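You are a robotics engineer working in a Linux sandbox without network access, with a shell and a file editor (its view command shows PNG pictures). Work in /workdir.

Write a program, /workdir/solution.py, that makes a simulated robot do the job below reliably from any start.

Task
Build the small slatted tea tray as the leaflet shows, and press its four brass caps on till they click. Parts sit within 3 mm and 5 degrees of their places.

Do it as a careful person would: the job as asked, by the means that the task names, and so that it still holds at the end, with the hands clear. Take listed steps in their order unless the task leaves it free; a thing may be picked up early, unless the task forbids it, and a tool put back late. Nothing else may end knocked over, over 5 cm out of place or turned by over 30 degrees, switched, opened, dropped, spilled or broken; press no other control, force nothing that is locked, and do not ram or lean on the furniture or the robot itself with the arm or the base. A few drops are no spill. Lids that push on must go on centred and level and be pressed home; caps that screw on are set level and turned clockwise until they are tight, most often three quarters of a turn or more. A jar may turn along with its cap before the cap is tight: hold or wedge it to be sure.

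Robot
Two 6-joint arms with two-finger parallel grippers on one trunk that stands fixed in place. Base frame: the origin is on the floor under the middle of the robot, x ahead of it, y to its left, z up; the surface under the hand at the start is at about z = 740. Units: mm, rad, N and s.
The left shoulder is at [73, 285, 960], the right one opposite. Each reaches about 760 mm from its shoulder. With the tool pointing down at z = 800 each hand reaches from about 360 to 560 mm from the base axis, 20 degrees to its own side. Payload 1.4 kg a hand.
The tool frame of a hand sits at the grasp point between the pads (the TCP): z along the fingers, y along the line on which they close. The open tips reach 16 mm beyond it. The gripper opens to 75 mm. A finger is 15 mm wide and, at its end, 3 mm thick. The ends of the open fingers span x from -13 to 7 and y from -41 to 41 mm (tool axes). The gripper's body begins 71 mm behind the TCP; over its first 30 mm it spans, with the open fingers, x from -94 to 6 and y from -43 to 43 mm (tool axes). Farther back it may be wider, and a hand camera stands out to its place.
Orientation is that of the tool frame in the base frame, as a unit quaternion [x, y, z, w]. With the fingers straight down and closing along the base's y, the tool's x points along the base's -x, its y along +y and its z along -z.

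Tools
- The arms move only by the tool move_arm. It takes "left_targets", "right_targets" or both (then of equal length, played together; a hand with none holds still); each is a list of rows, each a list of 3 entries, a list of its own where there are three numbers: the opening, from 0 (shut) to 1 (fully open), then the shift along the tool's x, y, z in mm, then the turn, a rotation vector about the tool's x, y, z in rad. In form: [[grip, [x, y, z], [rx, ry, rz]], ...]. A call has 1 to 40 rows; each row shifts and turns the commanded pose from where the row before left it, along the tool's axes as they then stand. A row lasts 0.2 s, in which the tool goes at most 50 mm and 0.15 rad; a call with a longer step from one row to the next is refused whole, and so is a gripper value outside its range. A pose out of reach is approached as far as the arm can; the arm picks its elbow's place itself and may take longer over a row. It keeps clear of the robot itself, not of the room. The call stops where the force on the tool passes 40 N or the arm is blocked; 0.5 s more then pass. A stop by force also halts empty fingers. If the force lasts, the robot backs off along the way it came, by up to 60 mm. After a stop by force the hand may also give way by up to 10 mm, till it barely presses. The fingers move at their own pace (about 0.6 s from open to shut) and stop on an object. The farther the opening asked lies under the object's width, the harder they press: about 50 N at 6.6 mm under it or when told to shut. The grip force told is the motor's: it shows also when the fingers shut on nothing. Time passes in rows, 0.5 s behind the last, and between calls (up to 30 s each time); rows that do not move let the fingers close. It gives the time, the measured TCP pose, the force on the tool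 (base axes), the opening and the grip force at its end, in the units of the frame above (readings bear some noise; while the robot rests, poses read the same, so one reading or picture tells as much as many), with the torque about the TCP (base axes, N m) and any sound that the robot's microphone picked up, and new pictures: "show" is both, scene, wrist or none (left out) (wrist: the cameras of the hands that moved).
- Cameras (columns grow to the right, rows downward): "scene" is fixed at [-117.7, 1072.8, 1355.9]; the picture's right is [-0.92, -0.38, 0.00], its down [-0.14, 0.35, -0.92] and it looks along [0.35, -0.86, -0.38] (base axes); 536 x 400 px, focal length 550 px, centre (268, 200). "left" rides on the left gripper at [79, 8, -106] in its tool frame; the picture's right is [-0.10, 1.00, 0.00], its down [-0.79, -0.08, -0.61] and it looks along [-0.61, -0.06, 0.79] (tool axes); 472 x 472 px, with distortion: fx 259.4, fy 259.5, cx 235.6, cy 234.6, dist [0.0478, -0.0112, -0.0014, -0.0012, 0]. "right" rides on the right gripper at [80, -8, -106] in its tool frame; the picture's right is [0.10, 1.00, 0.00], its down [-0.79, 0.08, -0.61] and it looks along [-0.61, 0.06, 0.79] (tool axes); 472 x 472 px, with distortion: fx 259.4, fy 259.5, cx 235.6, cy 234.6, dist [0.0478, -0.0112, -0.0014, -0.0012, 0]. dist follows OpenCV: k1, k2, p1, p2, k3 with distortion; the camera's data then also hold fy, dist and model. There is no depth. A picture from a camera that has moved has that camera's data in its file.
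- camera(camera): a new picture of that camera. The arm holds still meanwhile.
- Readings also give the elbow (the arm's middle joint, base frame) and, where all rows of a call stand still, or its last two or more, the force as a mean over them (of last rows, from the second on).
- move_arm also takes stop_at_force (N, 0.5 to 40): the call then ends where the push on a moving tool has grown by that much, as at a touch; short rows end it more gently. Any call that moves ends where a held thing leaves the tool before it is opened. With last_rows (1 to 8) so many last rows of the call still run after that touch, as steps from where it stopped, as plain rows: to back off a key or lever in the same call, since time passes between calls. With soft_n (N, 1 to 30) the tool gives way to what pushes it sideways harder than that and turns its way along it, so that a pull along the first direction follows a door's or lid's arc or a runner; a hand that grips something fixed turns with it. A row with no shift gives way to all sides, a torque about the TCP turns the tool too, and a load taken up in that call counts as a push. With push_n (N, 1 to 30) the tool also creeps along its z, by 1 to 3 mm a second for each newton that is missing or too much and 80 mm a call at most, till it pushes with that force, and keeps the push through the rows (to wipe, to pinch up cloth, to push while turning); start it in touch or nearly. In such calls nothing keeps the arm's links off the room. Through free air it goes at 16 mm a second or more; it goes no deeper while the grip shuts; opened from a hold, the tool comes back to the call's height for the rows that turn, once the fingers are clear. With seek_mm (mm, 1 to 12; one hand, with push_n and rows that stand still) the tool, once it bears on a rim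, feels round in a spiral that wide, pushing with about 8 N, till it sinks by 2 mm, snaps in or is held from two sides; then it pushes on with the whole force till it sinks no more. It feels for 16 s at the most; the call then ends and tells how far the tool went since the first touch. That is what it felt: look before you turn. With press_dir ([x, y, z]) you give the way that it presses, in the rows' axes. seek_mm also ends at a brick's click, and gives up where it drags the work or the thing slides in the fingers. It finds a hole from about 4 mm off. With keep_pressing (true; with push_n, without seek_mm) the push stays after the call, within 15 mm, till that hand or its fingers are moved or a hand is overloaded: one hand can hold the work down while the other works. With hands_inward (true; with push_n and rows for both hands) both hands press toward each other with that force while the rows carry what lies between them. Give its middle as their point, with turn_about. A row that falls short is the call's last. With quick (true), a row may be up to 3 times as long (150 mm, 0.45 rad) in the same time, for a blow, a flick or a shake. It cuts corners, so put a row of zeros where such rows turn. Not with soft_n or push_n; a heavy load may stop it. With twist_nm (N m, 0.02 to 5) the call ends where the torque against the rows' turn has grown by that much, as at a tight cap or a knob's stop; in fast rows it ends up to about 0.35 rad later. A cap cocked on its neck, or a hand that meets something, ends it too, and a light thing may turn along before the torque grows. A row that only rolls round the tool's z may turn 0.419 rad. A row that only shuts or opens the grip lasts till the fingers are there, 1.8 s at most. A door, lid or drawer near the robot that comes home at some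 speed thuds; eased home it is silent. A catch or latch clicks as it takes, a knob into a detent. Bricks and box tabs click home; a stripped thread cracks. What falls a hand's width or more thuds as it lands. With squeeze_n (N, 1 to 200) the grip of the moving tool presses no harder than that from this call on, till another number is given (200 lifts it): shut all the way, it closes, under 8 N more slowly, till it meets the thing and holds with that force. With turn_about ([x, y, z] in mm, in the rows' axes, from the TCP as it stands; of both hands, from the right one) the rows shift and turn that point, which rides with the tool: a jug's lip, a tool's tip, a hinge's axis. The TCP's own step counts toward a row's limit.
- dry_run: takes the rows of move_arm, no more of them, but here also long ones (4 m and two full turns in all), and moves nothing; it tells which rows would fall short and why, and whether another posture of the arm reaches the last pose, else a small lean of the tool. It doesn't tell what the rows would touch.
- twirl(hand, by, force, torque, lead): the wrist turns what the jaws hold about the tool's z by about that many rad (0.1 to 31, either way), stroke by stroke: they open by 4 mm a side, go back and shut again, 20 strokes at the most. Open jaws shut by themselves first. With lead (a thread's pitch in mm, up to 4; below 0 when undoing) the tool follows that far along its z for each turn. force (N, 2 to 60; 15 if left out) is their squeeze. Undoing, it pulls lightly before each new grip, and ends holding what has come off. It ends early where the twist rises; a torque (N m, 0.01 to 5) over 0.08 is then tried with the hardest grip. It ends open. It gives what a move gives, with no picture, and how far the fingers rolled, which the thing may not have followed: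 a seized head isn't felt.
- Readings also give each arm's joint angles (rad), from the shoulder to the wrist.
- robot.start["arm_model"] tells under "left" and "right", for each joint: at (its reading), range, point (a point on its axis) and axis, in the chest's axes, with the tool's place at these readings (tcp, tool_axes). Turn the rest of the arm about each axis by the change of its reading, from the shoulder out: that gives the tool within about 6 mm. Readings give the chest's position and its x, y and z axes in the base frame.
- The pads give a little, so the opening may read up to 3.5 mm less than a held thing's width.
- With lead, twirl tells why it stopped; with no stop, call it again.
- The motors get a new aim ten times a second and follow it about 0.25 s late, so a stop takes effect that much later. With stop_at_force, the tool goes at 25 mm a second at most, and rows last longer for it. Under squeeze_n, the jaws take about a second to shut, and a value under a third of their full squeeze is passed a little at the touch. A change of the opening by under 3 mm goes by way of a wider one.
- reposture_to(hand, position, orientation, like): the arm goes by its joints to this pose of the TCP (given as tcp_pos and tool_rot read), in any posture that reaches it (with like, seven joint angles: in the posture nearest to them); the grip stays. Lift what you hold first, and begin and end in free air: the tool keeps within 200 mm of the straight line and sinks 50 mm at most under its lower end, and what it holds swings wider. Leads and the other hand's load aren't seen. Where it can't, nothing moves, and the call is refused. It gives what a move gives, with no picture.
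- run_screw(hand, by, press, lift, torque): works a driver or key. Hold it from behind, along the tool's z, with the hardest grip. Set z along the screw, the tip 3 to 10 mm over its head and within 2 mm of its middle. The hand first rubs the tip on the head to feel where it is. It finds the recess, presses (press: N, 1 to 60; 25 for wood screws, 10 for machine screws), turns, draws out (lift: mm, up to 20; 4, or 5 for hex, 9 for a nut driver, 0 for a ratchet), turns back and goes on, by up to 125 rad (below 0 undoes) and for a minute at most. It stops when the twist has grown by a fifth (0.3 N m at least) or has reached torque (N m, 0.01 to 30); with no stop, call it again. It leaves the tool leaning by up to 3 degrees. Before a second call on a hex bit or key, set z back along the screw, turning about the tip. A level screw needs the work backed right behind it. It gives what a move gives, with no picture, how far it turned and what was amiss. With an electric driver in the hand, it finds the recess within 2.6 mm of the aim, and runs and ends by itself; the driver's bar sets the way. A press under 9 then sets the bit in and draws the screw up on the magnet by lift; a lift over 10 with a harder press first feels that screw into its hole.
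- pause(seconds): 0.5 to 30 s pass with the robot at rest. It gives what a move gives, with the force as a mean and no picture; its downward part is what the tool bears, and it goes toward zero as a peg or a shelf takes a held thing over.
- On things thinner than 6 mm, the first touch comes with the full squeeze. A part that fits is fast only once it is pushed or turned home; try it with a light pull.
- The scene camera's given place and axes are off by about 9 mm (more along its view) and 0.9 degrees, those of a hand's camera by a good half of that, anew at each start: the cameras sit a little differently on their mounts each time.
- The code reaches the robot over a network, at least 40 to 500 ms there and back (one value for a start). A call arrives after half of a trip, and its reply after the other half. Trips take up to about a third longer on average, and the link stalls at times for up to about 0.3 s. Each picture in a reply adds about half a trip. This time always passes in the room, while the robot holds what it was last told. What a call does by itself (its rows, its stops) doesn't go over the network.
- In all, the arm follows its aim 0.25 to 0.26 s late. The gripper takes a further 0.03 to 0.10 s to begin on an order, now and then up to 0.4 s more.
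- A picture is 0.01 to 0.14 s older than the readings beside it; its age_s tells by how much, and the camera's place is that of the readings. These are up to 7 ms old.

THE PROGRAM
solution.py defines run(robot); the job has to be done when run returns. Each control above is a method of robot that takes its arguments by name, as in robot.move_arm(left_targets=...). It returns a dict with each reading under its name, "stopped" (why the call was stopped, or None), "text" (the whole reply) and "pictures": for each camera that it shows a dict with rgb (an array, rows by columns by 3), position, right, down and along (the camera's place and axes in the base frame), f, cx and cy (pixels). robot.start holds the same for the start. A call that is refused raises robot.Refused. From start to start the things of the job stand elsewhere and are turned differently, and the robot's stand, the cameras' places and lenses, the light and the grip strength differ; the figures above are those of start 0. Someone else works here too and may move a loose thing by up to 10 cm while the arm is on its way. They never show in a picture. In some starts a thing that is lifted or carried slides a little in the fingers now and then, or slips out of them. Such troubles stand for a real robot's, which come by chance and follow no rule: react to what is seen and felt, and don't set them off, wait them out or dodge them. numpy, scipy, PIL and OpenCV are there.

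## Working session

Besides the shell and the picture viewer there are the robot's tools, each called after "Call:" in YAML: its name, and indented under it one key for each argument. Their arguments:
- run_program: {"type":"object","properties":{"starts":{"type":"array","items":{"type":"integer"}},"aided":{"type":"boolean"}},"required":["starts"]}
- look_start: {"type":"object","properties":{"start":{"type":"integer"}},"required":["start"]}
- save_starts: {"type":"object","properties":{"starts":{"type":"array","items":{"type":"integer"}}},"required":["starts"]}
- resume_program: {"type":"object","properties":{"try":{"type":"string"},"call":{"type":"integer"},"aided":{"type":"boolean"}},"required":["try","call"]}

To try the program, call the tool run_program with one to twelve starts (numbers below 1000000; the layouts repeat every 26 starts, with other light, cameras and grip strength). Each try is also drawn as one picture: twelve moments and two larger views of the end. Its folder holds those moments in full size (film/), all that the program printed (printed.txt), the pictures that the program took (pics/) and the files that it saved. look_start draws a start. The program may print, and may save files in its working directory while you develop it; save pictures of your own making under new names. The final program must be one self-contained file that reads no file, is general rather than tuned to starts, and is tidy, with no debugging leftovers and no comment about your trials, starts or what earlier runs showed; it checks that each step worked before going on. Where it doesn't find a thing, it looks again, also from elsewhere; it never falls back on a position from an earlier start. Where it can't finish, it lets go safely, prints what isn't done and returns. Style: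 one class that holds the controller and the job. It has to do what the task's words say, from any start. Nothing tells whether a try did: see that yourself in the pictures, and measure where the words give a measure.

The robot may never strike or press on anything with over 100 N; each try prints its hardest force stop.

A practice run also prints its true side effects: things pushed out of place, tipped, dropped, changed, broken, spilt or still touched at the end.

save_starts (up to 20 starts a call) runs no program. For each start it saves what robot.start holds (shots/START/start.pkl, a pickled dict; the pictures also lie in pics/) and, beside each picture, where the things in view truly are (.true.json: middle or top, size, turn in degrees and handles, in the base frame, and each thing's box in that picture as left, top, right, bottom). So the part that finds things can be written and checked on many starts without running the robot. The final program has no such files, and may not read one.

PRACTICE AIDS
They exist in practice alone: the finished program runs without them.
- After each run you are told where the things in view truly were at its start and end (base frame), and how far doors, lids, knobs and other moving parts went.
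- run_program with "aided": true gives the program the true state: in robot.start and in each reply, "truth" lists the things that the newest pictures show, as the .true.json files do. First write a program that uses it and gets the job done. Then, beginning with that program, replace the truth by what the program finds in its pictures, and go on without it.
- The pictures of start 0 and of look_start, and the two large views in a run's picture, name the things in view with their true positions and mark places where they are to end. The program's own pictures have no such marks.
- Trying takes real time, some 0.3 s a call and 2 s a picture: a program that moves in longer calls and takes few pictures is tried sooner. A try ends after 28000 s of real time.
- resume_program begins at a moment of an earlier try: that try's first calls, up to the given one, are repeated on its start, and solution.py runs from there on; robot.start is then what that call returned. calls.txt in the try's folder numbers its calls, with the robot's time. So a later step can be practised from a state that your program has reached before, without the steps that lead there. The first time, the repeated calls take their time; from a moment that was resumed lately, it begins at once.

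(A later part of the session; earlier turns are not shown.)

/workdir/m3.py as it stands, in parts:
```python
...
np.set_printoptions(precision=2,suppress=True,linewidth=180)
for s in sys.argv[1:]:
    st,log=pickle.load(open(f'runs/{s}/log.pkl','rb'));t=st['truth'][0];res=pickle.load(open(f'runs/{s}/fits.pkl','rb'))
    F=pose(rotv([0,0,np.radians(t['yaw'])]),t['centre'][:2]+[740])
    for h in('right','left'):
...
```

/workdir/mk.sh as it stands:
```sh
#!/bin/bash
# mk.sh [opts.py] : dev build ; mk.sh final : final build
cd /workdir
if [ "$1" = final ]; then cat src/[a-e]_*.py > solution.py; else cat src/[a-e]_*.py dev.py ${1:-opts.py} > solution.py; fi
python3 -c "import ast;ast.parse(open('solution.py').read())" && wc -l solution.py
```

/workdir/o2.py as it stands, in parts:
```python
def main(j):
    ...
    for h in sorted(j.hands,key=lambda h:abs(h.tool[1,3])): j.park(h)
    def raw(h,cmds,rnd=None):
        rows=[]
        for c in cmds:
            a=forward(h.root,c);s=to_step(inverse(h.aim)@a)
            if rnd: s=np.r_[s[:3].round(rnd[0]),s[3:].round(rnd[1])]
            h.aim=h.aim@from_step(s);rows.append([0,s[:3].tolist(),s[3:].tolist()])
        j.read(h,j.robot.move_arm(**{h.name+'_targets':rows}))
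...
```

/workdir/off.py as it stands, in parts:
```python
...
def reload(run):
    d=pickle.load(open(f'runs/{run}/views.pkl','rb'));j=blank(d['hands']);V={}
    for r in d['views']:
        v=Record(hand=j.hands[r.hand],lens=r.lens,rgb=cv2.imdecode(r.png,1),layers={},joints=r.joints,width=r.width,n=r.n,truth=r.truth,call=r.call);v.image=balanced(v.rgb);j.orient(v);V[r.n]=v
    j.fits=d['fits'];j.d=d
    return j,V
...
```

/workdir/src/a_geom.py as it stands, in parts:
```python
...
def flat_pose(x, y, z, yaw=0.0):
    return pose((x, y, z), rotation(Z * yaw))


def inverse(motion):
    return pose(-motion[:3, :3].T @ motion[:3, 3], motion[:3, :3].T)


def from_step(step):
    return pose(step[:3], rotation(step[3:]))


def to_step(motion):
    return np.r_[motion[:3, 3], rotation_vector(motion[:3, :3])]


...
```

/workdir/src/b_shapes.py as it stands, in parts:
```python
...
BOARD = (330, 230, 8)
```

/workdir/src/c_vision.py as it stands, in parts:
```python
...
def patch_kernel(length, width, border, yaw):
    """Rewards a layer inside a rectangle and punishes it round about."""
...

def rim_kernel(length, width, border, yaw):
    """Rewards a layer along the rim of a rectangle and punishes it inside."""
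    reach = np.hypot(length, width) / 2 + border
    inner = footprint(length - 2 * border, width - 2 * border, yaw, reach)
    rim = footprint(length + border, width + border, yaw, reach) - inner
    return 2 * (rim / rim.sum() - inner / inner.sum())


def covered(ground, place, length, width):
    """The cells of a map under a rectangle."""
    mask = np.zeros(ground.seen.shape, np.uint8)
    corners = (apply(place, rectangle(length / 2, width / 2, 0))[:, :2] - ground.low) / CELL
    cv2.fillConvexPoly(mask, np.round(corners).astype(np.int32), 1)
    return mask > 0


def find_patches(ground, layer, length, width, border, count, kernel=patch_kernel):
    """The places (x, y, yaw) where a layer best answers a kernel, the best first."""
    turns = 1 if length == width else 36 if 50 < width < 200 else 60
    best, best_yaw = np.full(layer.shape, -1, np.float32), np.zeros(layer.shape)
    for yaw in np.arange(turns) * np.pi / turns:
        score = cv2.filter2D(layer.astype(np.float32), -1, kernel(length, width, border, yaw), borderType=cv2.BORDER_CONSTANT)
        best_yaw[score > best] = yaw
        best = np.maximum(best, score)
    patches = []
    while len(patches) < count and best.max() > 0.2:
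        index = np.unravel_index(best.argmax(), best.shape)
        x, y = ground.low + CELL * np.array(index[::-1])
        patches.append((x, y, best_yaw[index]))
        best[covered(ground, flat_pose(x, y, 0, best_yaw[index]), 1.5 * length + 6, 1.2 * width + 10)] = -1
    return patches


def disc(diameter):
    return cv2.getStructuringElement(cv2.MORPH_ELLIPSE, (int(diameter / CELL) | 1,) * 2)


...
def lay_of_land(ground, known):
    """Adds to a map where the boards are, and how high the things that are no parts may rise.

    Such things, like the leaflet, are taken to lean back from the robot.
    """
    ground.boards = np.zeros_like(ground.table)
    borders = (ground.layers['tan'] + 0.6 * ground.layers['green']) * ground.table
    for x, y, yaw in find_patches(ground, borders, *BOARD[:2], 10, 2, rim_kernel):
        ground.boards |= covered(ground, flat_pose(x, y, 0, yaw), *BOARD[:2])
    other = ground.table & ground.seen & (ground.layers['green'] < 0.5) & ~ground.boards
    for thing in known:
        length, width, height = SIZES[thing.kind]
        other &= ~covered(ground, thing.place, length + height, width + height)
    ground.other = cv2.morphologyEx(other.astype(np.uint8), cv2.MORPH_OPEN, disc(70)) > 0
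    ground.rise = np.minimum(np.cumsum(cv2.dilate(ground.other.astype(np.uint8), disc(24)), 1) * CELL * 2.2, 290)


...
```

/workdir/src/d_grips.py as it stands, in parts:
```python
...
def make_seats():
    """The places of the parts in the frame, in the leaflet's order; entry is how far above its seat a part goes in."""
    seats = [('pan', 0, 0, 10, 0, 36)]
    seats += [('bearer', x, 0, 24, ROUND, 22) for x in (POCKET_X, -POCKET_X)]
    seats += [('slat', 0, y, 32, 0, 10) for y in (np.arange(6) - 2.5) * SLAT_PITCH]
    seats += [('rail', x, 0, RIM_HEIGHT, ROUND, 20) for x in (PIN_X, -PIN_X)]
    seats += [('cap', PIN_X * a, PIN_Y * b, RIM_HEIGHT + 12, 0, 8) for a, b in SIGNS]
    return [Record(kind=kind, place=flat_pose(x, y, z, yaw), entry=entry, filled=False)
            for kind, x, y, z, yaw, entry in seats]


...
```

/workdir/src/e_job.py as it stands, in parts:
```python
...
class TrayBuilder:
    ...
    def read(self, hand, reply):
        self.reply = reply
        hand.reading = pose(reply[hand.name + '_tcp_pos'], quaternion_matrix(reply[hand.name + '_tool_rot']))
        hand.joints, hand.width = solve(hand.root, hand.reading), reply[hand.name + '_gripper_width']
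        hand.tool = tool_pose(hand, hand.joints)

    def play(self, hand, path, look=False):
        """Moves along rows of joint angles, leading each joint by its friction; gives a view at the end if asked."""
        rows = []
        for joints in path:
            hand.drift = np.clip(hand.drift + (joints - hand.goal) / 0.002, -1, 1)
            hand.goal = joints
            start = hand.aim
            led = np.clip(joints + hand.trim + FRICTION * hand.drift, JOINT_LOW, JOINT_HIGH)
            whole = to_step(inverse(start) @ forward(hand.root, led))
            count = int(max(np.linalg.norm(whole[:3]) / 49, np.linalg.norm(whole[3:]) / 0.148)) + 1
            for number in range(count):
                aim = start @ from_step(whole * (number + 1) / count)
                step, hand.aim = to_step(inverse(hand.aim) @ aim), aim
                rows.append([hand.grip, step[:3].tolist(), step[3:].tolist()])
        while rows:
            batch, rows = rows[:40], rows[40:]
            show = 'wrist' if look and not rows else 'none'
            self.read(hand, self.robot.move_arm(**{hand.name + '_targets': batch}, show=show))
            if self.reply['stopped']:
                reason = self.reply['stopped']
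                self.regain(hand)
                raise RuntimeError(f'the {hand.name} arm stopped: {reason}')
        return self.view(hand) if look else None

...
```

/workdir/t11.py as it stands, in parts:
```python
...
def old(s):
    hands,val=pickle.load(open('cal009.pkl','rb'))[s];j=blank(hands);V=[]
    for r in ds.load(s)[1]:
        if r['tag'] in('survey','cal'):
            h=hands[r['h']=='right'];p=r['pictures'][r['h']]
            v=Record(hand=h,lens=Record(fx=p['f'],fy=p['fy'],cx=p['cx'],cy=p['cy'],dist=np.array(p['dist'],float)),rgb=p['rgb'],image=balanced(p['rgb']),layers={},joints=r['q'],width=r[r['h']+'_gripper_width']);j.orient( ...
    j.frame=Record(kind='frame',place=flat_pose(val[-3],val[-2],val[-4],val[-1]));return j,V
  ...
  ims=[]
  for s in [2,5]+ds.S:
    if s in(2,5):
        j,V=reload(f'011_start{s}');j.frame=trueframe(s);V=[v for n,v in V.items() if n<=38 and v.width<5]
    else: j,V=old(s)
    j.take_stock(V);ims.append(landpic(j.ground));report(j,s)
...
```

View /workdir/v/a.png

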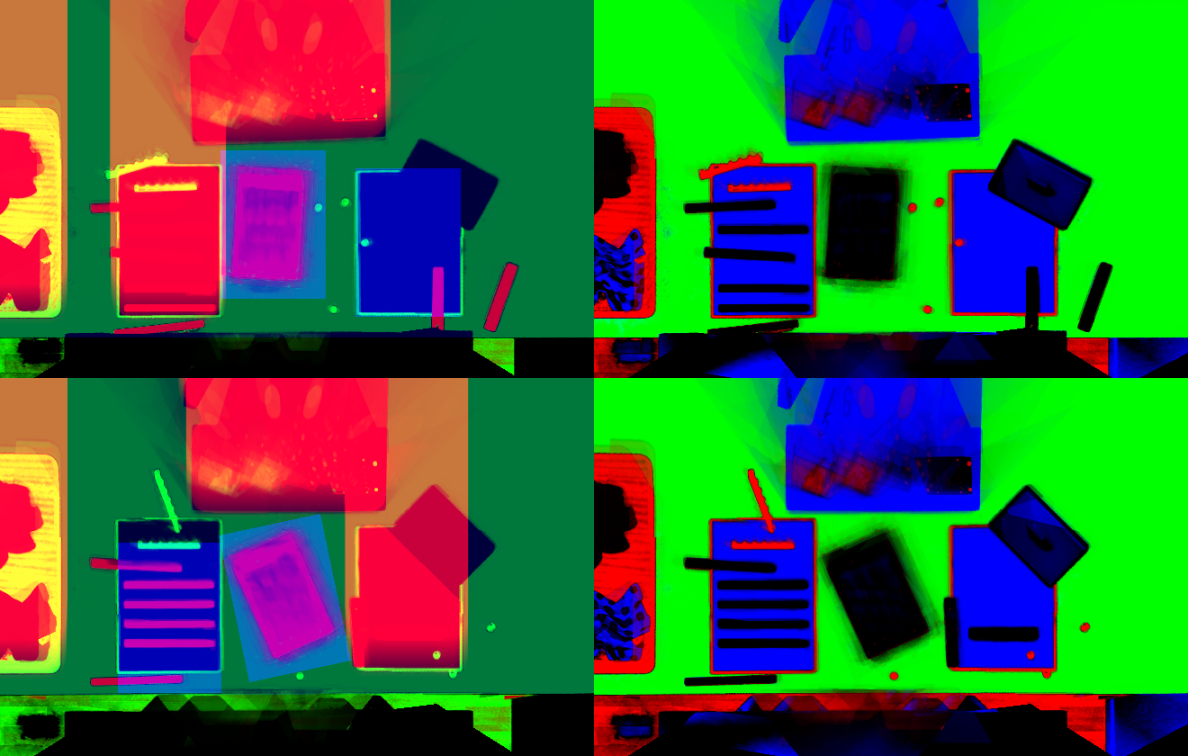

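```bash
cd /workdir && python3 - <<'E'
import re
s=open('src/c_vision.py').read()
a=s.index('def rim_kernel');b=s.index('def covered')
s=s[:a]+s[b:]
s=s.replace("count, kernel=patch_kernel):","count):").replace("-1, kernel(length","-1, patch_kernel(length").replace("where a layer best answers a kernel, the best first","where a layer best shows a rectangle of this size, the best first")
s=s.replace("""    borders = (ground.layers['tan'] + 0.6 * ground.layers['green']) * ground.table
    for x, y, yaw in find_patches(ground, borders, *BOARD[:2], 10, 2, rim_kernel):
""","""    boardlike = (0.6 - 0.6 * ground.layers['green'] + 0.4 * ground.layers['pale']) * ground.table
    for x, y, yaw in find_patches(ground, boardlike, *BOARD[:2], 20, 2):
""")
s=s.replace("""covered(ground, flat_pose(x, y, 0, best_yaw[index]), 1.5 * length + 6, 1.2 * width + 10)""","""covered(ground, flat_pose(x, y, 0, best_yaw[index]), 1.7 * length + 6, 1.7 * width + 4)""")
s=s.replace("~ground.boards\n","(cv2.dilate(ground.boards.astype(np.uint8), disc(20)) == 0)\n")
open('src/c_vision.py','w').write(s)
s=open('src/d_grips.py').read()
s=s.replace("('pan', 0, 0, 10, 0, 36)","('pan', 0, 0, 7.5, 0, 38.5)").replace("('slat', 0, y, 32, 0, 10)","('slat', 0, y, 32, 0, 14)")
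open('src/d_grips.py','w').write(s)
s=open('src/e_job.py').read()
s=s.replace("""                aim = start @ from_step(whole * (number + 1) / count)
                step, hand.aim = to_step(inverse(hand.aim) @ aim), aim
                rows.append""","""                step = to_step(inverse(hand.aim) @ start @ from_step(whole * (number + 1) / count))
                step = np.r_[step[:3].round(1), step[3:].round(3)]  # the robot rounds too, and would drift off
                hand.aim = hand.aim @ from_step(step)
                rows.append""").replace("/ 0.148)) + 1","/ 0.147)) + 1")
open('src/e_job.py','w').write(s)
s=open('o2.py').read().replace("rnd=None","rnd=(1,3)")
open('o2.py','w').write(s)
s=open('t11.py').read()
s=s.replace("""  for s in [2,5]+ds.S:
    if s in(2,5):
        j,V=reload(f'011_start{s}');""","""  for s in sys.argv[1:]:
    if '_' in s:
        j,V=reload(s);s=int(s.split('start')[1]);""").replace("else: j,V=old(s)","else: s=int(s);j,V=old(s)")
open('t11.py','w').write(s)
E
./mk.sh o2.py; python3 t11.py 011_start2 012_start5 012_start6 012_start22 4 10 17 18 13 25
```

```text
1428 solution.py
2 missed [('notched bearer', [523.0, 270.0, 757.0])] extra [('bearer', [246.0, -210.0, 750.0], 1.22)] {'pan': 1.78, 'slat': 1.58, 'rail': 1.7, 'bearer': 1.72, 'cap': 0.89}
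5 missed [] extra [('slat', [170.0, 246.0, 748.0], 1.88)] {'pan': 1.74, 'slat': 1.82, 'rail': 1.73, 'bearer': 1.65, 'cap': 1.03}
6 missed [] extra [('cap', [243.0, -406.0, 750.0], 1.3)] {'pan': 1.79, 'slat': 1.78, 'rail': 1.62, 'bearer': 1.57, 'cap': 0.99}
22 missed [] extra [] {'pan': 1.84, 'slat': 1.74, 'rail': 2.02, 'bearer': 1.69, 'cap': 0.87}
4 missed [] extra [] {'pan': 1.79, 'slat': 1.84, 'rail': 1.84, 'bearer': 1.55, 'cap': 1.11}
10 missed [('tray slat', [264.0, 52.0, 752.0])] extra [('slat', [268.0, 48.0, 736.0], 1.96)] {'pan': 1.82, 'slat': 1.86, 'rail': 1.79, 'bearer': 1.46, 'cap': 1.18}
17 missed [] extra [] {'pan': 1.78, 'slat': 1.97, 'bearer': 1.71, 'rail': 1.69, 'cap': 0.94}
18 missed [] extra [] {'pan': 1.83, 'slat': 2.01, 'rail': 1.18, 'bearer': 1.65, 'cap': 0.92}
13 missed [] extra [] {'pan': 1.49, 'slat': 1.81, 'rail': 1.53, 'bearer': 1.69, 'cap': 0.97}
25 missed [] extra [] {'pan': 1.91, 'slat': 1.55, 'rail': 1.85, 'bearer': 1.57, 'cap': 1.14}
```

View /workdir/v/a.png

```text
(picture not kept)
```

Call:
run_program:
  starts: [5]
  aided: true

```text
start 5: the program ran to its end; ended at 154 s after 74 calls; force stops 0; side effects: none; picture: runs/015_start5/film.png
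truly, at the start (base frame, mm): tea tray frame middle [392.0, 1.0, 773.0], turned 176.0 degrees; small drip pan middle [484.0, -387.0, 759.0], turned 61.0 degrees; tray slat middle [215.0, 220.0, 755.0], turned -90.0 degrees; tray slat middle [258.0, 220.0, 755.0], turned -90.0 degrees; tray slat middle [331.0, 250.0, 755.0], turned 87.0 degrees; tray slat middle [387.0, 220.0, 755.0], turned -90.0 degrees; tray slat middle [438.0, 292.0, 755.0], turned -87.0 degrees; notched bearer middle [479.0, 228.0, 757.0], turned 92.0 degrees; end rail middle [239.0, -509.0, 746.0], turned 160.0 degrees; notched bearer middle [525.0, 292.0, 757.0], turned -73.0 degrees; end rail middle [227.0, -370.0, 754.0], turned 179.0 degrees; brass cap middle [358.0, -212.0, 755.0], turned 55.0 degrees; brass cap middle [437.0, -110.0, 747.0], turned 77.0 degrees; brass cap middle [449.0, -170.0, 747.0], turned 115.0 degrees; brass cap middle [211.0, -143.0, 747.0], turned -108.0 degrees; slat board middle [365.0, 220.0, 744.0], turned -90.0 degrees
truly, at the end (base frame, mm): tea tray frame middle [392.0, 1.0, 773.0], turned 176.0 degrees; small drip pan middle [484.0, -387.0, 759.0], turned 61.0 degrees; tray slat middle [215.0, 220.0, 755.0], turned -90.0 degrees; tray slat middle [258.0, 220.0, 755.0], turned -90.0 degrees; tray slat middle [331.0, 250.0, 755.0], turned 87.0 degrees; tray slat middle [387.0, 220.0, 755.0], turned -90.0 degrees; tray slat middle [438.0, 292.0, 755.0], turned -87.0 degrees; notched bearer middle [479.0, 228.0, 757.0], turned 92.0 degrees; end rail middle [239.0, -509.0, 746.0], turned 160.0 degrees; notched bearer middle [525.0, 292.0, 757.0], turned -73.0 degrees; end rail middle [227.0, -370.0, 754.0], turned 179.0 degrees; brass cap middle [358.0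, -212.0, 755.0], turned 55.0 degrees; brass cap middle [437.0, -110.0, 747.0], turned 77.0 degrees; brass cap middle [449.0, -170.0, 747.0], turned 115.0 degrees; brass cap middle [211.0, -143.0, 747.0], turned -108.0 degrees; slat board middle [365.0, 220.0, 744.0], turned -90.0 degrees
filled --------------- 154.3 74
```

```bash
cd /workdir && cut -c1-100 runs/015_start5/log.txt
```

```text
[5 17s] first [-1.9  0.5 -3.2  0.5  4.7  4.7  0.1  0.7  0.9]
[7 23s] again [-1.   0.2 -2.9  0.3  3.4  6.1 -5.1 -0.4 -0.8]
[29 45s] 20 holds [-0.7  0.  -1.7  0.1  4.9 -1.3  2.7 -0.2  0.4]
[35 70s] tiny turret steps [-1.2  0.8 -1.1  2.2 -0.7  5.3 -1.2 -1.5  0.5]
[58 93s] single small steps [-1.   0.6 -2.1  0.2  3.8  1.9  0.7  2.8  0.8]
[63 125s] loops [-1.2  0.5 -2.7  1.9  5.6  1.3  1.5 -2.6 -0. ]
[71 148s] travels [-0.9  0.2 -1.9  0.6 -0.1  7.6 -6.3  0.3  3.8]
[72 148s] call reposture_to time_s: 148.7 | left_tcp_pos: [479.7, 250.2, 867.8] | left_tool_rot: [0.
[74 154s] repost [-1.2  0.3 -2.   0.8  2.4  3.8 -0.7 -1.7 -2.2]
```

```bash
cd /workdir && ls && cat mk.sh && wc -l src/*.py && cat src/a_geom.py
```

```text
base.py
cal009.pkl
dev.py
devbase.py
ds.py
ev.pkl
exp2.py
exp3.py
exp4.py
exp5.py
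fit0.py
kin.py
lay.py
m1.pkl
m1.py
m2.py
m3.py
m4.py
m5.py
mk.sh
mont.py
o1.py
o2.py
off.py
opts.py
pics
plot.py
plotlay.py
runs
sg.pkl
shots
solution.py
src
start0
t1.py
t10.py
t11.py
t12.py
t13.py
t2.py
t3.py
t4.py
t5.py
t6.py
t7.py
t8.py
t9.py
v
vd.py
vis0.py
#!/bin/bash
# mk.sh [opts.py] : dev build ; mk.sh final : final build
cd /workdir
if [ "$1" = final ]; then cat src/[a-e]_*.py > solution.py; else cat src/[a-e]_*.py dev.py ${1:-opts.py} > solution.py; fi
python3 -c "import ast;ast.parse(open('solution.py').read())" && wc -l solution.py
  147 src/a_geom.py
  140 src/b_shapes.py
  444 src/c_vision.py
  114 src/d_grips.py
  457 src/e_job.py
 1302 total
"""Builds the slatted tea tray: pan, bearers, slats, end rails and caps go into or onto the frame."""
from types import SimpleNamespace as Record

import cv2
import numpy as np

# ---------------------------------------------------------------- rigid motions (mm, rad)

X, Y, Z = np.eye(3)
DOWN = np.diag([-1.0, 1.0, -1.0])


def rotation(vector):
    return cv2.Rodrigues(np.asarray(vector, float))[0]


def quaternion_matrix(quaternion):
    x, y, z, w = np.asarray(quaternion) / np.linalg.norm(quaternion)
    cross = np.array([[0, -z, y], [z, 0, -x], [-y, x, 0]])
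    return np.eye(3) + 2 * w * cross + 2 * cross @ cross


def rotation_vector(matrix):
    sine = np.array([matrix[2, 1] - matrix[1, 2], matrix[0, 2] - matrix[2, 0], matrix[1, 0] - matrix[0, 1]]) / 2
    size, cosine = np.linalg.norm(sine), (np.trace(matrix) - 1) / 2
    if size < 1e-4:
        return sine if cosine > 0 else cv2.Rodrigues(np.ascontiguousarray(matrix))[0].ravel()
    return sine * np.arctan2(size, cosine) / size


def pose(position=(0, 0, 0), matrix=None):
    result = np.eye(4)
    result[:3, 3] = position
    if matrix is not None:
        result[:3, :3] = matrix
    return result


def flat_pose(x, y, z, yaw=0.0):
    return pose((x, y, z), rotation(Z * yaw))


def inverse(motion):
    return pose(-motion[:3, :3].T @ motion[:3, 3], motion[:3, :3].T)


def from_step(step):
    return pose(step[:3], rotation(step[3:]))


def to_step(motion):
    return np.r_[motion[:3, 3], rotation_vector(motion[:3, :3])]


def apply(motion, points):
    return np.asarray(points) @ motion[:3, :3].T + motion[:3, 3]


def raised(motion, height):
    return pose(Z * height) @ motion


def heading(motion):
    return np.arctan2(motion[1, 0], motion[0, 0])


def unit(vectors):
    return vectors / np.maximum(np.linalg.norm(vectors, axis=-1, keepdims=True), 1e-9)


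def tool_attitude(yaw, lean=0.0, side=0.0):
    """Fingers down with the camera behind them as seen along yaw; then leant forward and sideways."""
    return rotation(Z * yaw) @ DOWN @ rotation(X * side) @ rotation(-Y * lean)


# ---------------------------------------------------------------- the arm

# Joints, counted alike on both arms: turret, shoulder, elbow, pitch, swing, roll.
SHOULDER_OUT, UPPER_ARM, WRIST_LINK = 20.0, 264.0, 73.9
FOREARM, FOREARM_BEND = np.hypot(245.0, 60.0), np.arctan2(245.0, 60.0) - np.pi / 2
WRIST_TO_TCP = np.array([44.0, 0.0, 166.3])
JOINT_LOW = np.array([-1.9, -1.5, 0.36, -1.53, -1.53, -2.06])
JOINT_HIGH = np.array([1.9, 2.06, 3.05, 1.53, 1.53, 2.06])


def arm_points(root, joints):
    """Elbow, pitch joint and wrist, and the tool's attitude."""
    turret, shoulder, elbow, pitch, swing, roll = joints
    out = np.array([np.cos(turret), np.sin(turret), 0.0])
    fore, hand = shoulder + elbow + FOREARM_BEND, shoulder + elbow + pitch
    first = root + out * (SHOULDER_OUT + UPPER_ARM * np.sin(shoulder)) + Z * UPPER_ARM * np.cos(shoulder)
    second = first + FOREARM * (out * np.sin(fore) + Z * np.cos(fore))
    third = second + WRIST_LINK * (out * np.sin(hand) + Z * np.cos(hand))
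    attitude = (rotation(Z * turret) @ rotation(Y * (hand - np.pi)) @ rotation(X * swing)
                @ rotation(Z * roll) @ DOWN)
    return first, second, third, attitude


def forward(root, joints):
    *_, wrist, attitude = arm_points(root, joints)
    return pose(wrist + attitude @ WRIST_TO_TCP, attitude)


def solve(root, tools):
    """Joint angles for one tool pose or a stack of them; an elbow under 0.24 marks a pose out of reach."""
    attitude = tools[..., :3, :3]
    wrist = tools[..., :3, 3] - attitude @ WRIST_TO_TCP - root
    turret = np.arctan2(wrist[..., 1], wrist[..., 0])
    c, s = np.cos(turret)[..., None], np.sin(turret)[..., None]
    turned = attitude @ DOWN
    first, third = c * turned[..., 0, :] + s * turned[..., 1, :], turned[..., 2, :]
    second = c * turned[..., 1, :] - s * turned[..., 0, :]
    hand = np.arctan2(first[..., 2], third[..., 2]) + np.pi
    swing = -np.arcsin(np.clip(second[..., 2], -1, 1))
    roll = np.arctan2(second[..., 0], second[..., 1])
    out = np.hypot(wrist[..., 0], wrist[..., 1]) - SHOULDER_OUT - WRIST_LINK * np.sin(hand)
    up = wrist[..., 2] - WRIST_LINK * np.cos(hand)
    cosine = (out ** 2 + up ** 2 - UPPER_ARM ** 2 - FOREARM ** 2) / (2 * UPPER_ARM * FOREARM)
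    bend = np.arccos(np.clip(cosine, -1, 1)) - np.maximum(cosine - 1, 0)
    shoulder = np.arctan2(out, up) - np.arctan2(FOREARM * np.sin(bend), UPPER_ARM + FOREARM * np.cos(bend))
    elbow = bend - FOREARM_BEND
    return np.stack([turret, shoulder, elbow, hand - shoulder - elbow, swing, roll], -1)


def joint_room(joints):
    """How far the joint nearest to a limit still is from it."""
    return np.minimum(joints - JOINT_LOW, JOINT_HIGH - joints).min(-1)


def reachable(joints):
    """The nearest joint angles within the limits; an arm that would have to be longer points the same way."""
    short = max(JOINT_LOW[2] + 0.04 - joints[2], 0)
    return np.clip(joints + short * np.array([0, -0.49, 1, -0.51, 0, 0]), JOINT_LOW + 0.04, JOINT_HIGH - 0.04)


def paced(corners, stride=40.0):
    """Rows of joint angles along a path through corners: eased in and out, no faster than the arm follows calmly."""
    corners = np.array(corners)
    tools = [forward(np.zeros(3), joints) for joints in corners]
    steps = np.array([to_step(inverse(a) @ b) for a, b in zip(tools, tools[1:])])
    effort = np.max([np.abs(np.diff(corners, axis=0))[:, :4].max(1) / 0.1, np.linalg.norm(steps[:, :3], axis=1) / stride,
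                     np.linalg.norm(steps[:, 3:], axis=1) / 0.125], 0)
    marks = np.r_[0, np.cumsum(effort + 1e-6)]
    count = int(marks[-1] + 2.5)
    speeds = np.minimum(np.minimum(np.arange(count) + 1, count - np.arange(count)) / 2.5, 1)
    reached = np.cumsum(speeds) / speeds.sum() * marks[-1]
    return list(np.stack([np.interp(reached, marks, angles) for angles in corners.T], 1))
```

```bash
cd /workdir && cat src/b_shapes.py src/d_grips.py
```

```text
# ---------------------------------------------------------------- shapes

# A shape is a table of short pieces of edge and some boxes that hide what lies behind them. A piece holds
# its bevel's axis (0:3), its direction (3:6), its outward direction (6:9), half the angle through which the
# surface turns there (9), the bevel's radius (10) and its length (11).
ROUND = np.pi / 2


def edge(start, end, outward, spread=np.pi / 4, bevel=0.6, spacing=5.0):
    start, end, outward = np.asarray(start, float), np.asarray(end, float), unit(np.asarray(outward, float))
    length = np.linalg.norm(end - start)
    count = max(1, int(length / spacing))
    points = start + np.outer((np.arange(count) + 0.5) / count, end - start)
    if spread < ROUND:
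        points -= outward * bevel / np.cos(spread)
    rest = np.r_[(end - start) / length, outward, spread, bevel, length / count]
    return np.c_[points, np.tile(rest, (count, 1))]


def face(corners, normal, **style):
    """The edges round a flat face; its corners run counter-clockwise about the normal, those of a hole clockwise."""
    corners = np.asarray(corners, float)
    return np.vstack([edge(a, b, normal + unit(np.cross(b - a, normal)), **style)
                      for a, b in zip(corners, np.roll(corners, -1, 0))])


def prism(corners, depth, **style):
    """The edges of the solid that lies behind a face by the vector depth."""
    corners, normal = np.asarray(corners, float), -unit(np.asarray(depth, float))
    pieces = [face(corners, normal, **style), face(corners[::-1] + depth, -normal, **style)]
    sides = unit(np.cross(np.roll(corners, -1, 0) - corners, normal))
    for corner, before, after in zip(corners, np.roll(sides, 1, 0), sides):
        turn = np.arctan2(np.cross(before, after) @ normal, before @ after)
        if turn > 0.1:
            pieces.append(edge(corner, corner + depth, before + after, turn / 2, **style))
    return np.vstack(pieces)


def rectangle(half_x, half_y, z):
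    return np.array([[half_x, half_y, z], [-half_x, half_y, z], [-half_x, -half_y, z], [half_x, -half_y, z]])


def circle(x, y, z, radius, count=12):
    angles = np.arange(count) * 2 * np.pi / count
    return [x, y, z] + radius / np.cos(np.pi / count) * np.c_[np.cos(angles), np.sin(angles), 0 * angles]


def rounded_rectangle(half_x, half_y, z, radius):
    angles = np.linspace(0, np.pi / 2, 4) + np.arange(4)[:, None] * np.pi / 2
    arcs = radius * np.stack([np.cos(angles), np.sin(angles), 0 * angles], -1)
    return (rectangle(half_x - radius, half_y - radius, z)[:, None] + arcs).reshape(-1, 3)


def cylinder(x, y, low, high, radius, bevel, count=12):
    shank = [edge((x, y, low), (x, y, high - bevel), way, ROUND, radius, 3.0) for way in (X + 0.1 * Y, -X - 0.1 * Y)]
    return np.vstack(shank + [face(circle(x, y, high, radius, count), Z, bevel=bevel)])


def box(x, y, z):
    return np.sort(np.array([x, y, z], float), 1).T


def make_shape(colour, pieces, boxes):
    return Record(colour=colour, pieces=np.vstack(pieces), boxes=np.array(boxes).reshape(-1, 2, 3))


SIGNS = [(1, 1), (-1, 1), (-1, -1), (1, -1)]
RIM_HEIGHT, PIN_HEIGHT, PIN_X, PIN_Y, POCKET_X, SLAT_PITCH = 46.0, 66.0, 107.0, 52.0, 60.0, 20.29


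def frame_shape():
    side = [(100, 64), (65.5, 64), (65.5, 70), (54.5, 70), (54.5, 64), (-54.5, 64), (-54.5, 70), (-65.5, 70),
            (-65.5, 64), (-100, 64)]
    opening = np.c_[np.r_[side, -np.array(side)], np.full(20, RIM_HEIGHT)]
    pieces = [prism(rectangle(114, 76, RIM_HEIGHT), -Z * 22, spacing=7.0), face(opening[::-1], Z),
              face(rectangle(112, 74, 6)[::-1], -Z, spacing=10.0)]
    boxes = [box((-111.5, 111.5), (-73.5, 73.5), (6.5, 24))]
    for sign in (1, -1):
        boxes += [box((100 * sign, 114 * sign), (-76, 76), (24, RIM_HEIGHT)),
                  box((-114, 114), (70 * sign, 76 * sign), (24, RIM_HEIGHT))]
        boxes += [box(span, (64 * sign, 70 * sign), (24, RIM_HEIGHT)) for span in ((-100, -66), (-54, 54), (66, 100))]
    for a, b in SIGNS:
        pieces.append(cylinder(PIN_X * a, PIN_Y * b, RIM_HEIGHT + 2, PIN_HEIGHT, 3.0, 1.2, 6))
        boxes.append(box((PIN_X * a - 2.3, PIN_X * a + 2.3), (PIN_Y * b - 2.3, PIN_Y * b + 2.3), (24, PIN_HEIGHT - 1)))
    return make_shape('red', pieces, boxes)


def finger_shape(width):
    front = [(5.94, 2.68, 13.57), (6.17, 7.46, -14.1), (6.1, 23.0, -51.4)]
    back = [(5.01, 0.19, 14.3), (-8.42, -0.19, 11.41), (-60.0, 2.65, -47.8)]
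    pieces = []
    for sign in (1, -1):
        outer, inner = [(np.array(line) + Y * width / 2) * (1, sign, 1) for line in (front, back)]
        pieces += [edge(a, b, Y * sign, ROUND, 0.0, 3.0) for a, b in zip(outer, outer[1:])]
        pieces.append(edge(inner[0], outer[0], Z + X, ROUND, 0.0, 1.2))
        if width > 30:
            pieces += [edge(a, b, -Y * sign, ROUND, 0.0, 4.0) for a, b in zip(inner, inner[1:])]
    return make_shape('black', pieces, [])


def pan_shape():
    rim = rounded_rectangle(98.5, 62.5, 14, 7)
    return make_shape('black', [face(rim, Z, spacing=8.0), face(rim[::-1] - 14 * Z, -Z, spacing=8.0),
                                prism(rectangle(25, 6, 23), -Z * 17, spacing=3.0)],
                      [box((-25, 25), (-6, 6), (0, 23)), box((-96, 96), (-60, 60), (0.5, 6))])


def bearer_shape():
    profile, boxes = [(-69.5, 0), (69.5, 0), (69.5, 18)], [box((-69.5, 69.5), (-5, 5), (0, 8))]
    for middle in (2.5 - np.arange(6)) * SLAT_PITCH:
        profile += [(middle + x, z) for x, z in ((8.7, 18), (7.5, 16.5), (7.5, 8), (-7.5, 8), (-7.5, 16.5), (-8.7, 18))]
    for middle in (3 - np.arange(7)) * SLAT_PITCH:
        boxes.append(box((middle - 2.4, middle + 2.4), (-5, 5), (0, 17.5)))
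    corners = np.insert(np.array(profile + [(-69.5, 18)]), 1, -5, axis=1)
    return make_shape('tan', [prism(corners, Y * 10, bevel=0.3, spacing=4.0)], boxes)


def rail_shape():
    holes = [face(circle(x, 0, 12, 3.6, 8)[::-1], Z, bevel=0.2) for x in (PIN_Y, -PIN_Y)]
    return make_shape('red', [prism(rectangle(76, 12, 12), -Z * 12, bevel=1.0, spacing=4.0)] + holes,
                      [box((-76, 76), (-12, 12), (0, 12))])


def slat_shape():
    return make_shape('red', [prism(rectangle(99, 7, 14), -Z * 14, bevel=0.8, spacing=4.0)],
                      [box((-99, 99), (-7, 7), (0, 14))])


def cap_shape():
    return make_shape('brass', [cylinder(0, 0, 0, 14, 8.0, 3.0, 16), face(circle(0, 0, 0, 8.0, 16)[::-1], -Z, bevel=0.3)],
                      [box((-5.5, 5.5), (-5.5, 5.5), (0.5, 13))])


SHAPES = {'frame': frame_shape(), 'pan': pan_shape(), 'bearer': bearer_shape(), 'slat': slat_shape(),
          'rail': rail_shape(), 'cap': cap_shape()}
SIZES = {'frame': (228, 152, 46), 'pan': (197, 125, 23), 'bearer': (139, 10, 18), 'slat': (198, 14, 14),
         'rail': (152, 24, 12), 'cap': (16, 16, 14)}
BOARD = (330, 230, 8)


# ---------------------------------------------------------------- grips and seats

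TABLE, FULL_OPENING = 740.0, 75.0
STAND_FRONT, STAND_TOP = 165.0, 865.0
PAD = np.array([0.0, 0.0, 9.0])
LEANS = np.radians(np.arange(-36, 43, 6))
SIDES = np.radians([0, -8, 8, -16, 16, -24, 24, -32, 32, -40, 40, -48, 48])

# Where the pads may take a part: x, y, the turn of the tool, the width there, the tips' height, and a price.
HOLDS = {'frame': [(x, 70, 0, 12, 28, 0) for x in (-30, 0, 30)] + [(x, -70, 0, 12, 28, 0) for x in (-30, 0, 30)]
         + [(x, 0, ROUND, 14, 28, 0.5) for x in (-107, 107)],
         'pan': [(0, 0, 0, 12, 10, 0), (0, 0, ROUND, 50, 10, 0.3)],
         'bearer': [(0, 0, 0, 10, 5, 0), (-20.3, 0, 0, 10, 5, 0.2), (-40.6, 0, 0, 10, 5, 1), (20.3, 0, 0, 10, 5, 2)],
         'slat': [(-25, 0, 0, 14, 6, 0), (-40, 0, 0, 14, 6, 0.5), (-75, 0, 0, 14, 6, 2.5), (0, 0, 0, 14, 6, 1.5),
                  (35, 0, 0, 14, 6, 4)],
         'rail': [(0, 0, 0, 24, 3, 0), (-20, 0, 0, 24, 3, 0.4), (20, 0, 0, 24, 3, 1)],
         'cap': [(0, 0, 0, 16, 4, 0)]}


def hand_points(opening):
    """Points on the finger tips, and on the rest of the hand, in the tool's axes."""
    tips = [(5, 1.5, 14.3), (-8.4, 1.5, 11.4), (6, 5, 0), (-18, 3, 0)]
    fingers = [(6, 7.5, -14), (-30, 5, -14), (6, 16, -36), (-22, 13, -36), (-49, 10, -36), (6, 27, -61), (-32, 24, -61),
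               (-70, 20, -61)]
    tips, fingers = [np.vstack([(np.array(points) + Y * opening / 2) * (1, sign, 1) for sign in (1, -1)])
                     for points in (tips, fingers)]
    body = [(x, y, -71) for x in (6, -27, -61, -94) for y in (-50, -17, 17, 50)]
    camera = [(x, y, z) for x, z in ((50, -100), (96, -93), (110, -111)) for y in (-30, 0, 30)]
    return tips, np.vstack([fingers, body, camera])


def gripping_pose(x, y, turn, width, tip_height, lean, side):
    """The tool's pose in the axes of a part. With a lean to the side the part rolls into the closing pads."""
    attitude = rotation(rotation(Z * turn)[:, 0] * side) @ tool_attitude(turn, lean)
    lowest = (hand_points(opening_for(width, side))[0] @ attitude.T)[:, 2].min()
    height = max(tip_height - 9 * abs(np.sin(side)), 1.5) - lowest
    pad = attitude @ PAD
    inward = rotation(Z * turn)[:, 1] * np.tan(side) * (tip_height + 4 - height - pad[2])
    return pose(np.r_[(np.array([x, y, 0]) - pad + inward)[:2], height], attitude)


def opening_for(width, side=0.0):
    return width + 14 - 2 * abs(np.sin(side))


def grips_of(kind):
    """All grips on a kind of part. Their tool poses are indexed by grip, lean to the side, and turn of the part."""
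    count = 24 if kind == 'cap' else 2
    turns = np.array([flat_pose(0, 0, 0, yaw) for yaw in np.arange(count) * 2 * np.pi / count])
    sides = SIDES[:1] if kind in ('frame', 'pan', 'cap') else SIDES
    holds = [(hold, lean) for hold in HOLDS[kind] for lean in LEANS]
    tools = np.array([[turns @ gripping_pose(*hold[:5], lean, side) for side in sides] for hold, lean in holds])
    return Record(tools=tools, turns=turns, sides=sides, widths=np.array([hold[3] for hold, _ in holds], float),
                  prices=np.array([hold[5] + ((lean - 0.05) / 0.4) ** 2 for hold, lean in holds]))


GRIPS = {kind: grips_of(kind) for kind in HOLDS}


def make_seats():
    """The places of the parts in the frame, in the leaflet's order; entry is how far above its seat a part goes in."""
    seats = [('pan', 0, 0, 7.5, 0, 38.5)]
    seats += [('bearer', x, 0, 24, ROUND, 22) for x in (POCKET_X, -POCKET_X)]
    seats += [('slat', 0, y, 32, 0, 14) for y in (np.arange(6) - 2.5) * SLAT_PITCH]
    seats += [('rail', x, 0, RIM_HEIGHT, ROUND, 20) for x in (PIN_X, -PIN_X)]
    seats += [('cap', PIN_X * a, PIN_Y * b, RIM_HEIGHT + 12, 0, 8) for a, b in SIGNS]
    return [Record(kind=kind, place=flat_pose(x, y, z, yaw), entry=entry, filled=False)
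            for kind, x, y, z, yaw, entry in seats]


def corners_of(kind):
    length, width, height = SIZES[kind]
    return np.vstack([rectangle(length / 2, width / 2, z) for z in (0, height)])


def levelled(place):
    return flat_pose(*place[:3, 3], heading(place))


def squared(hold, kind):
    """How a part that lay so in the tool's axes sits once the pads have closed on it."""
    height = SIZES[kind][2]
    middle, across = apply(hold, Z * height / 2), hold[1, :3]
    if kind == 'cap':
        axis = unit(across * (1, 1, 0))
    else:
        axis = np.eye(3)[np.abs(across[:2]).argmax()]
    axis = hold[:3, :3] @ axis * np.sign(across @ axis)
    matrix = rotation(unit(np.cross(axis, Y)) * np.arccos(min(axis[1], 1))) @ hold[:3, :3]
    return pose(middle * (1, kind == 'frame', 1) - matrix[:, 2] * height / 2, matrix)


def relief(ground, things):
    """How high everything on the table stands: as it is, and broadened for sparse points to be checked against."""
    fine = (TABLE + np.maximum(ground.boards * BOARD[2], ground.rise)).astype(np.float32)
    fine[:, :max(0, int((STAND_FRONT - ground.low[0]) / CELL))] = STAND_TOP
    for thing in things:
        for low, high in SHAPES[thing.kind].boxes:
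            corners = apply(thing.place, np.array(np.meshgrid(*zip(low, high))).reshape(3, -1).T)
            outline = cv2.convexHull(np.round((corners[:, :2] - ground.low) / CELL).astype(np.int32))
            top = cv2.fillConvexPoly(np.zeros_like(fine), outline, float(corners[:, 2].max()))
            np.maximum(fine, top, out=fine)
    return Record(low=ground.low, fine=fine, broad=cv2.dilate(fine, disc(20)))


def clearance(heights, layer, tools, points):
    """How far the lowest of some points that ride with the tool stays above a layer of the relief."""
    moved = np.swapaxes(tools[..., :3, :3] @ points.T + tools[..., :3, 3:], -1, -2)
    return (moved[..., 2] - cells(heights, layer, moved)).min(-1)
```

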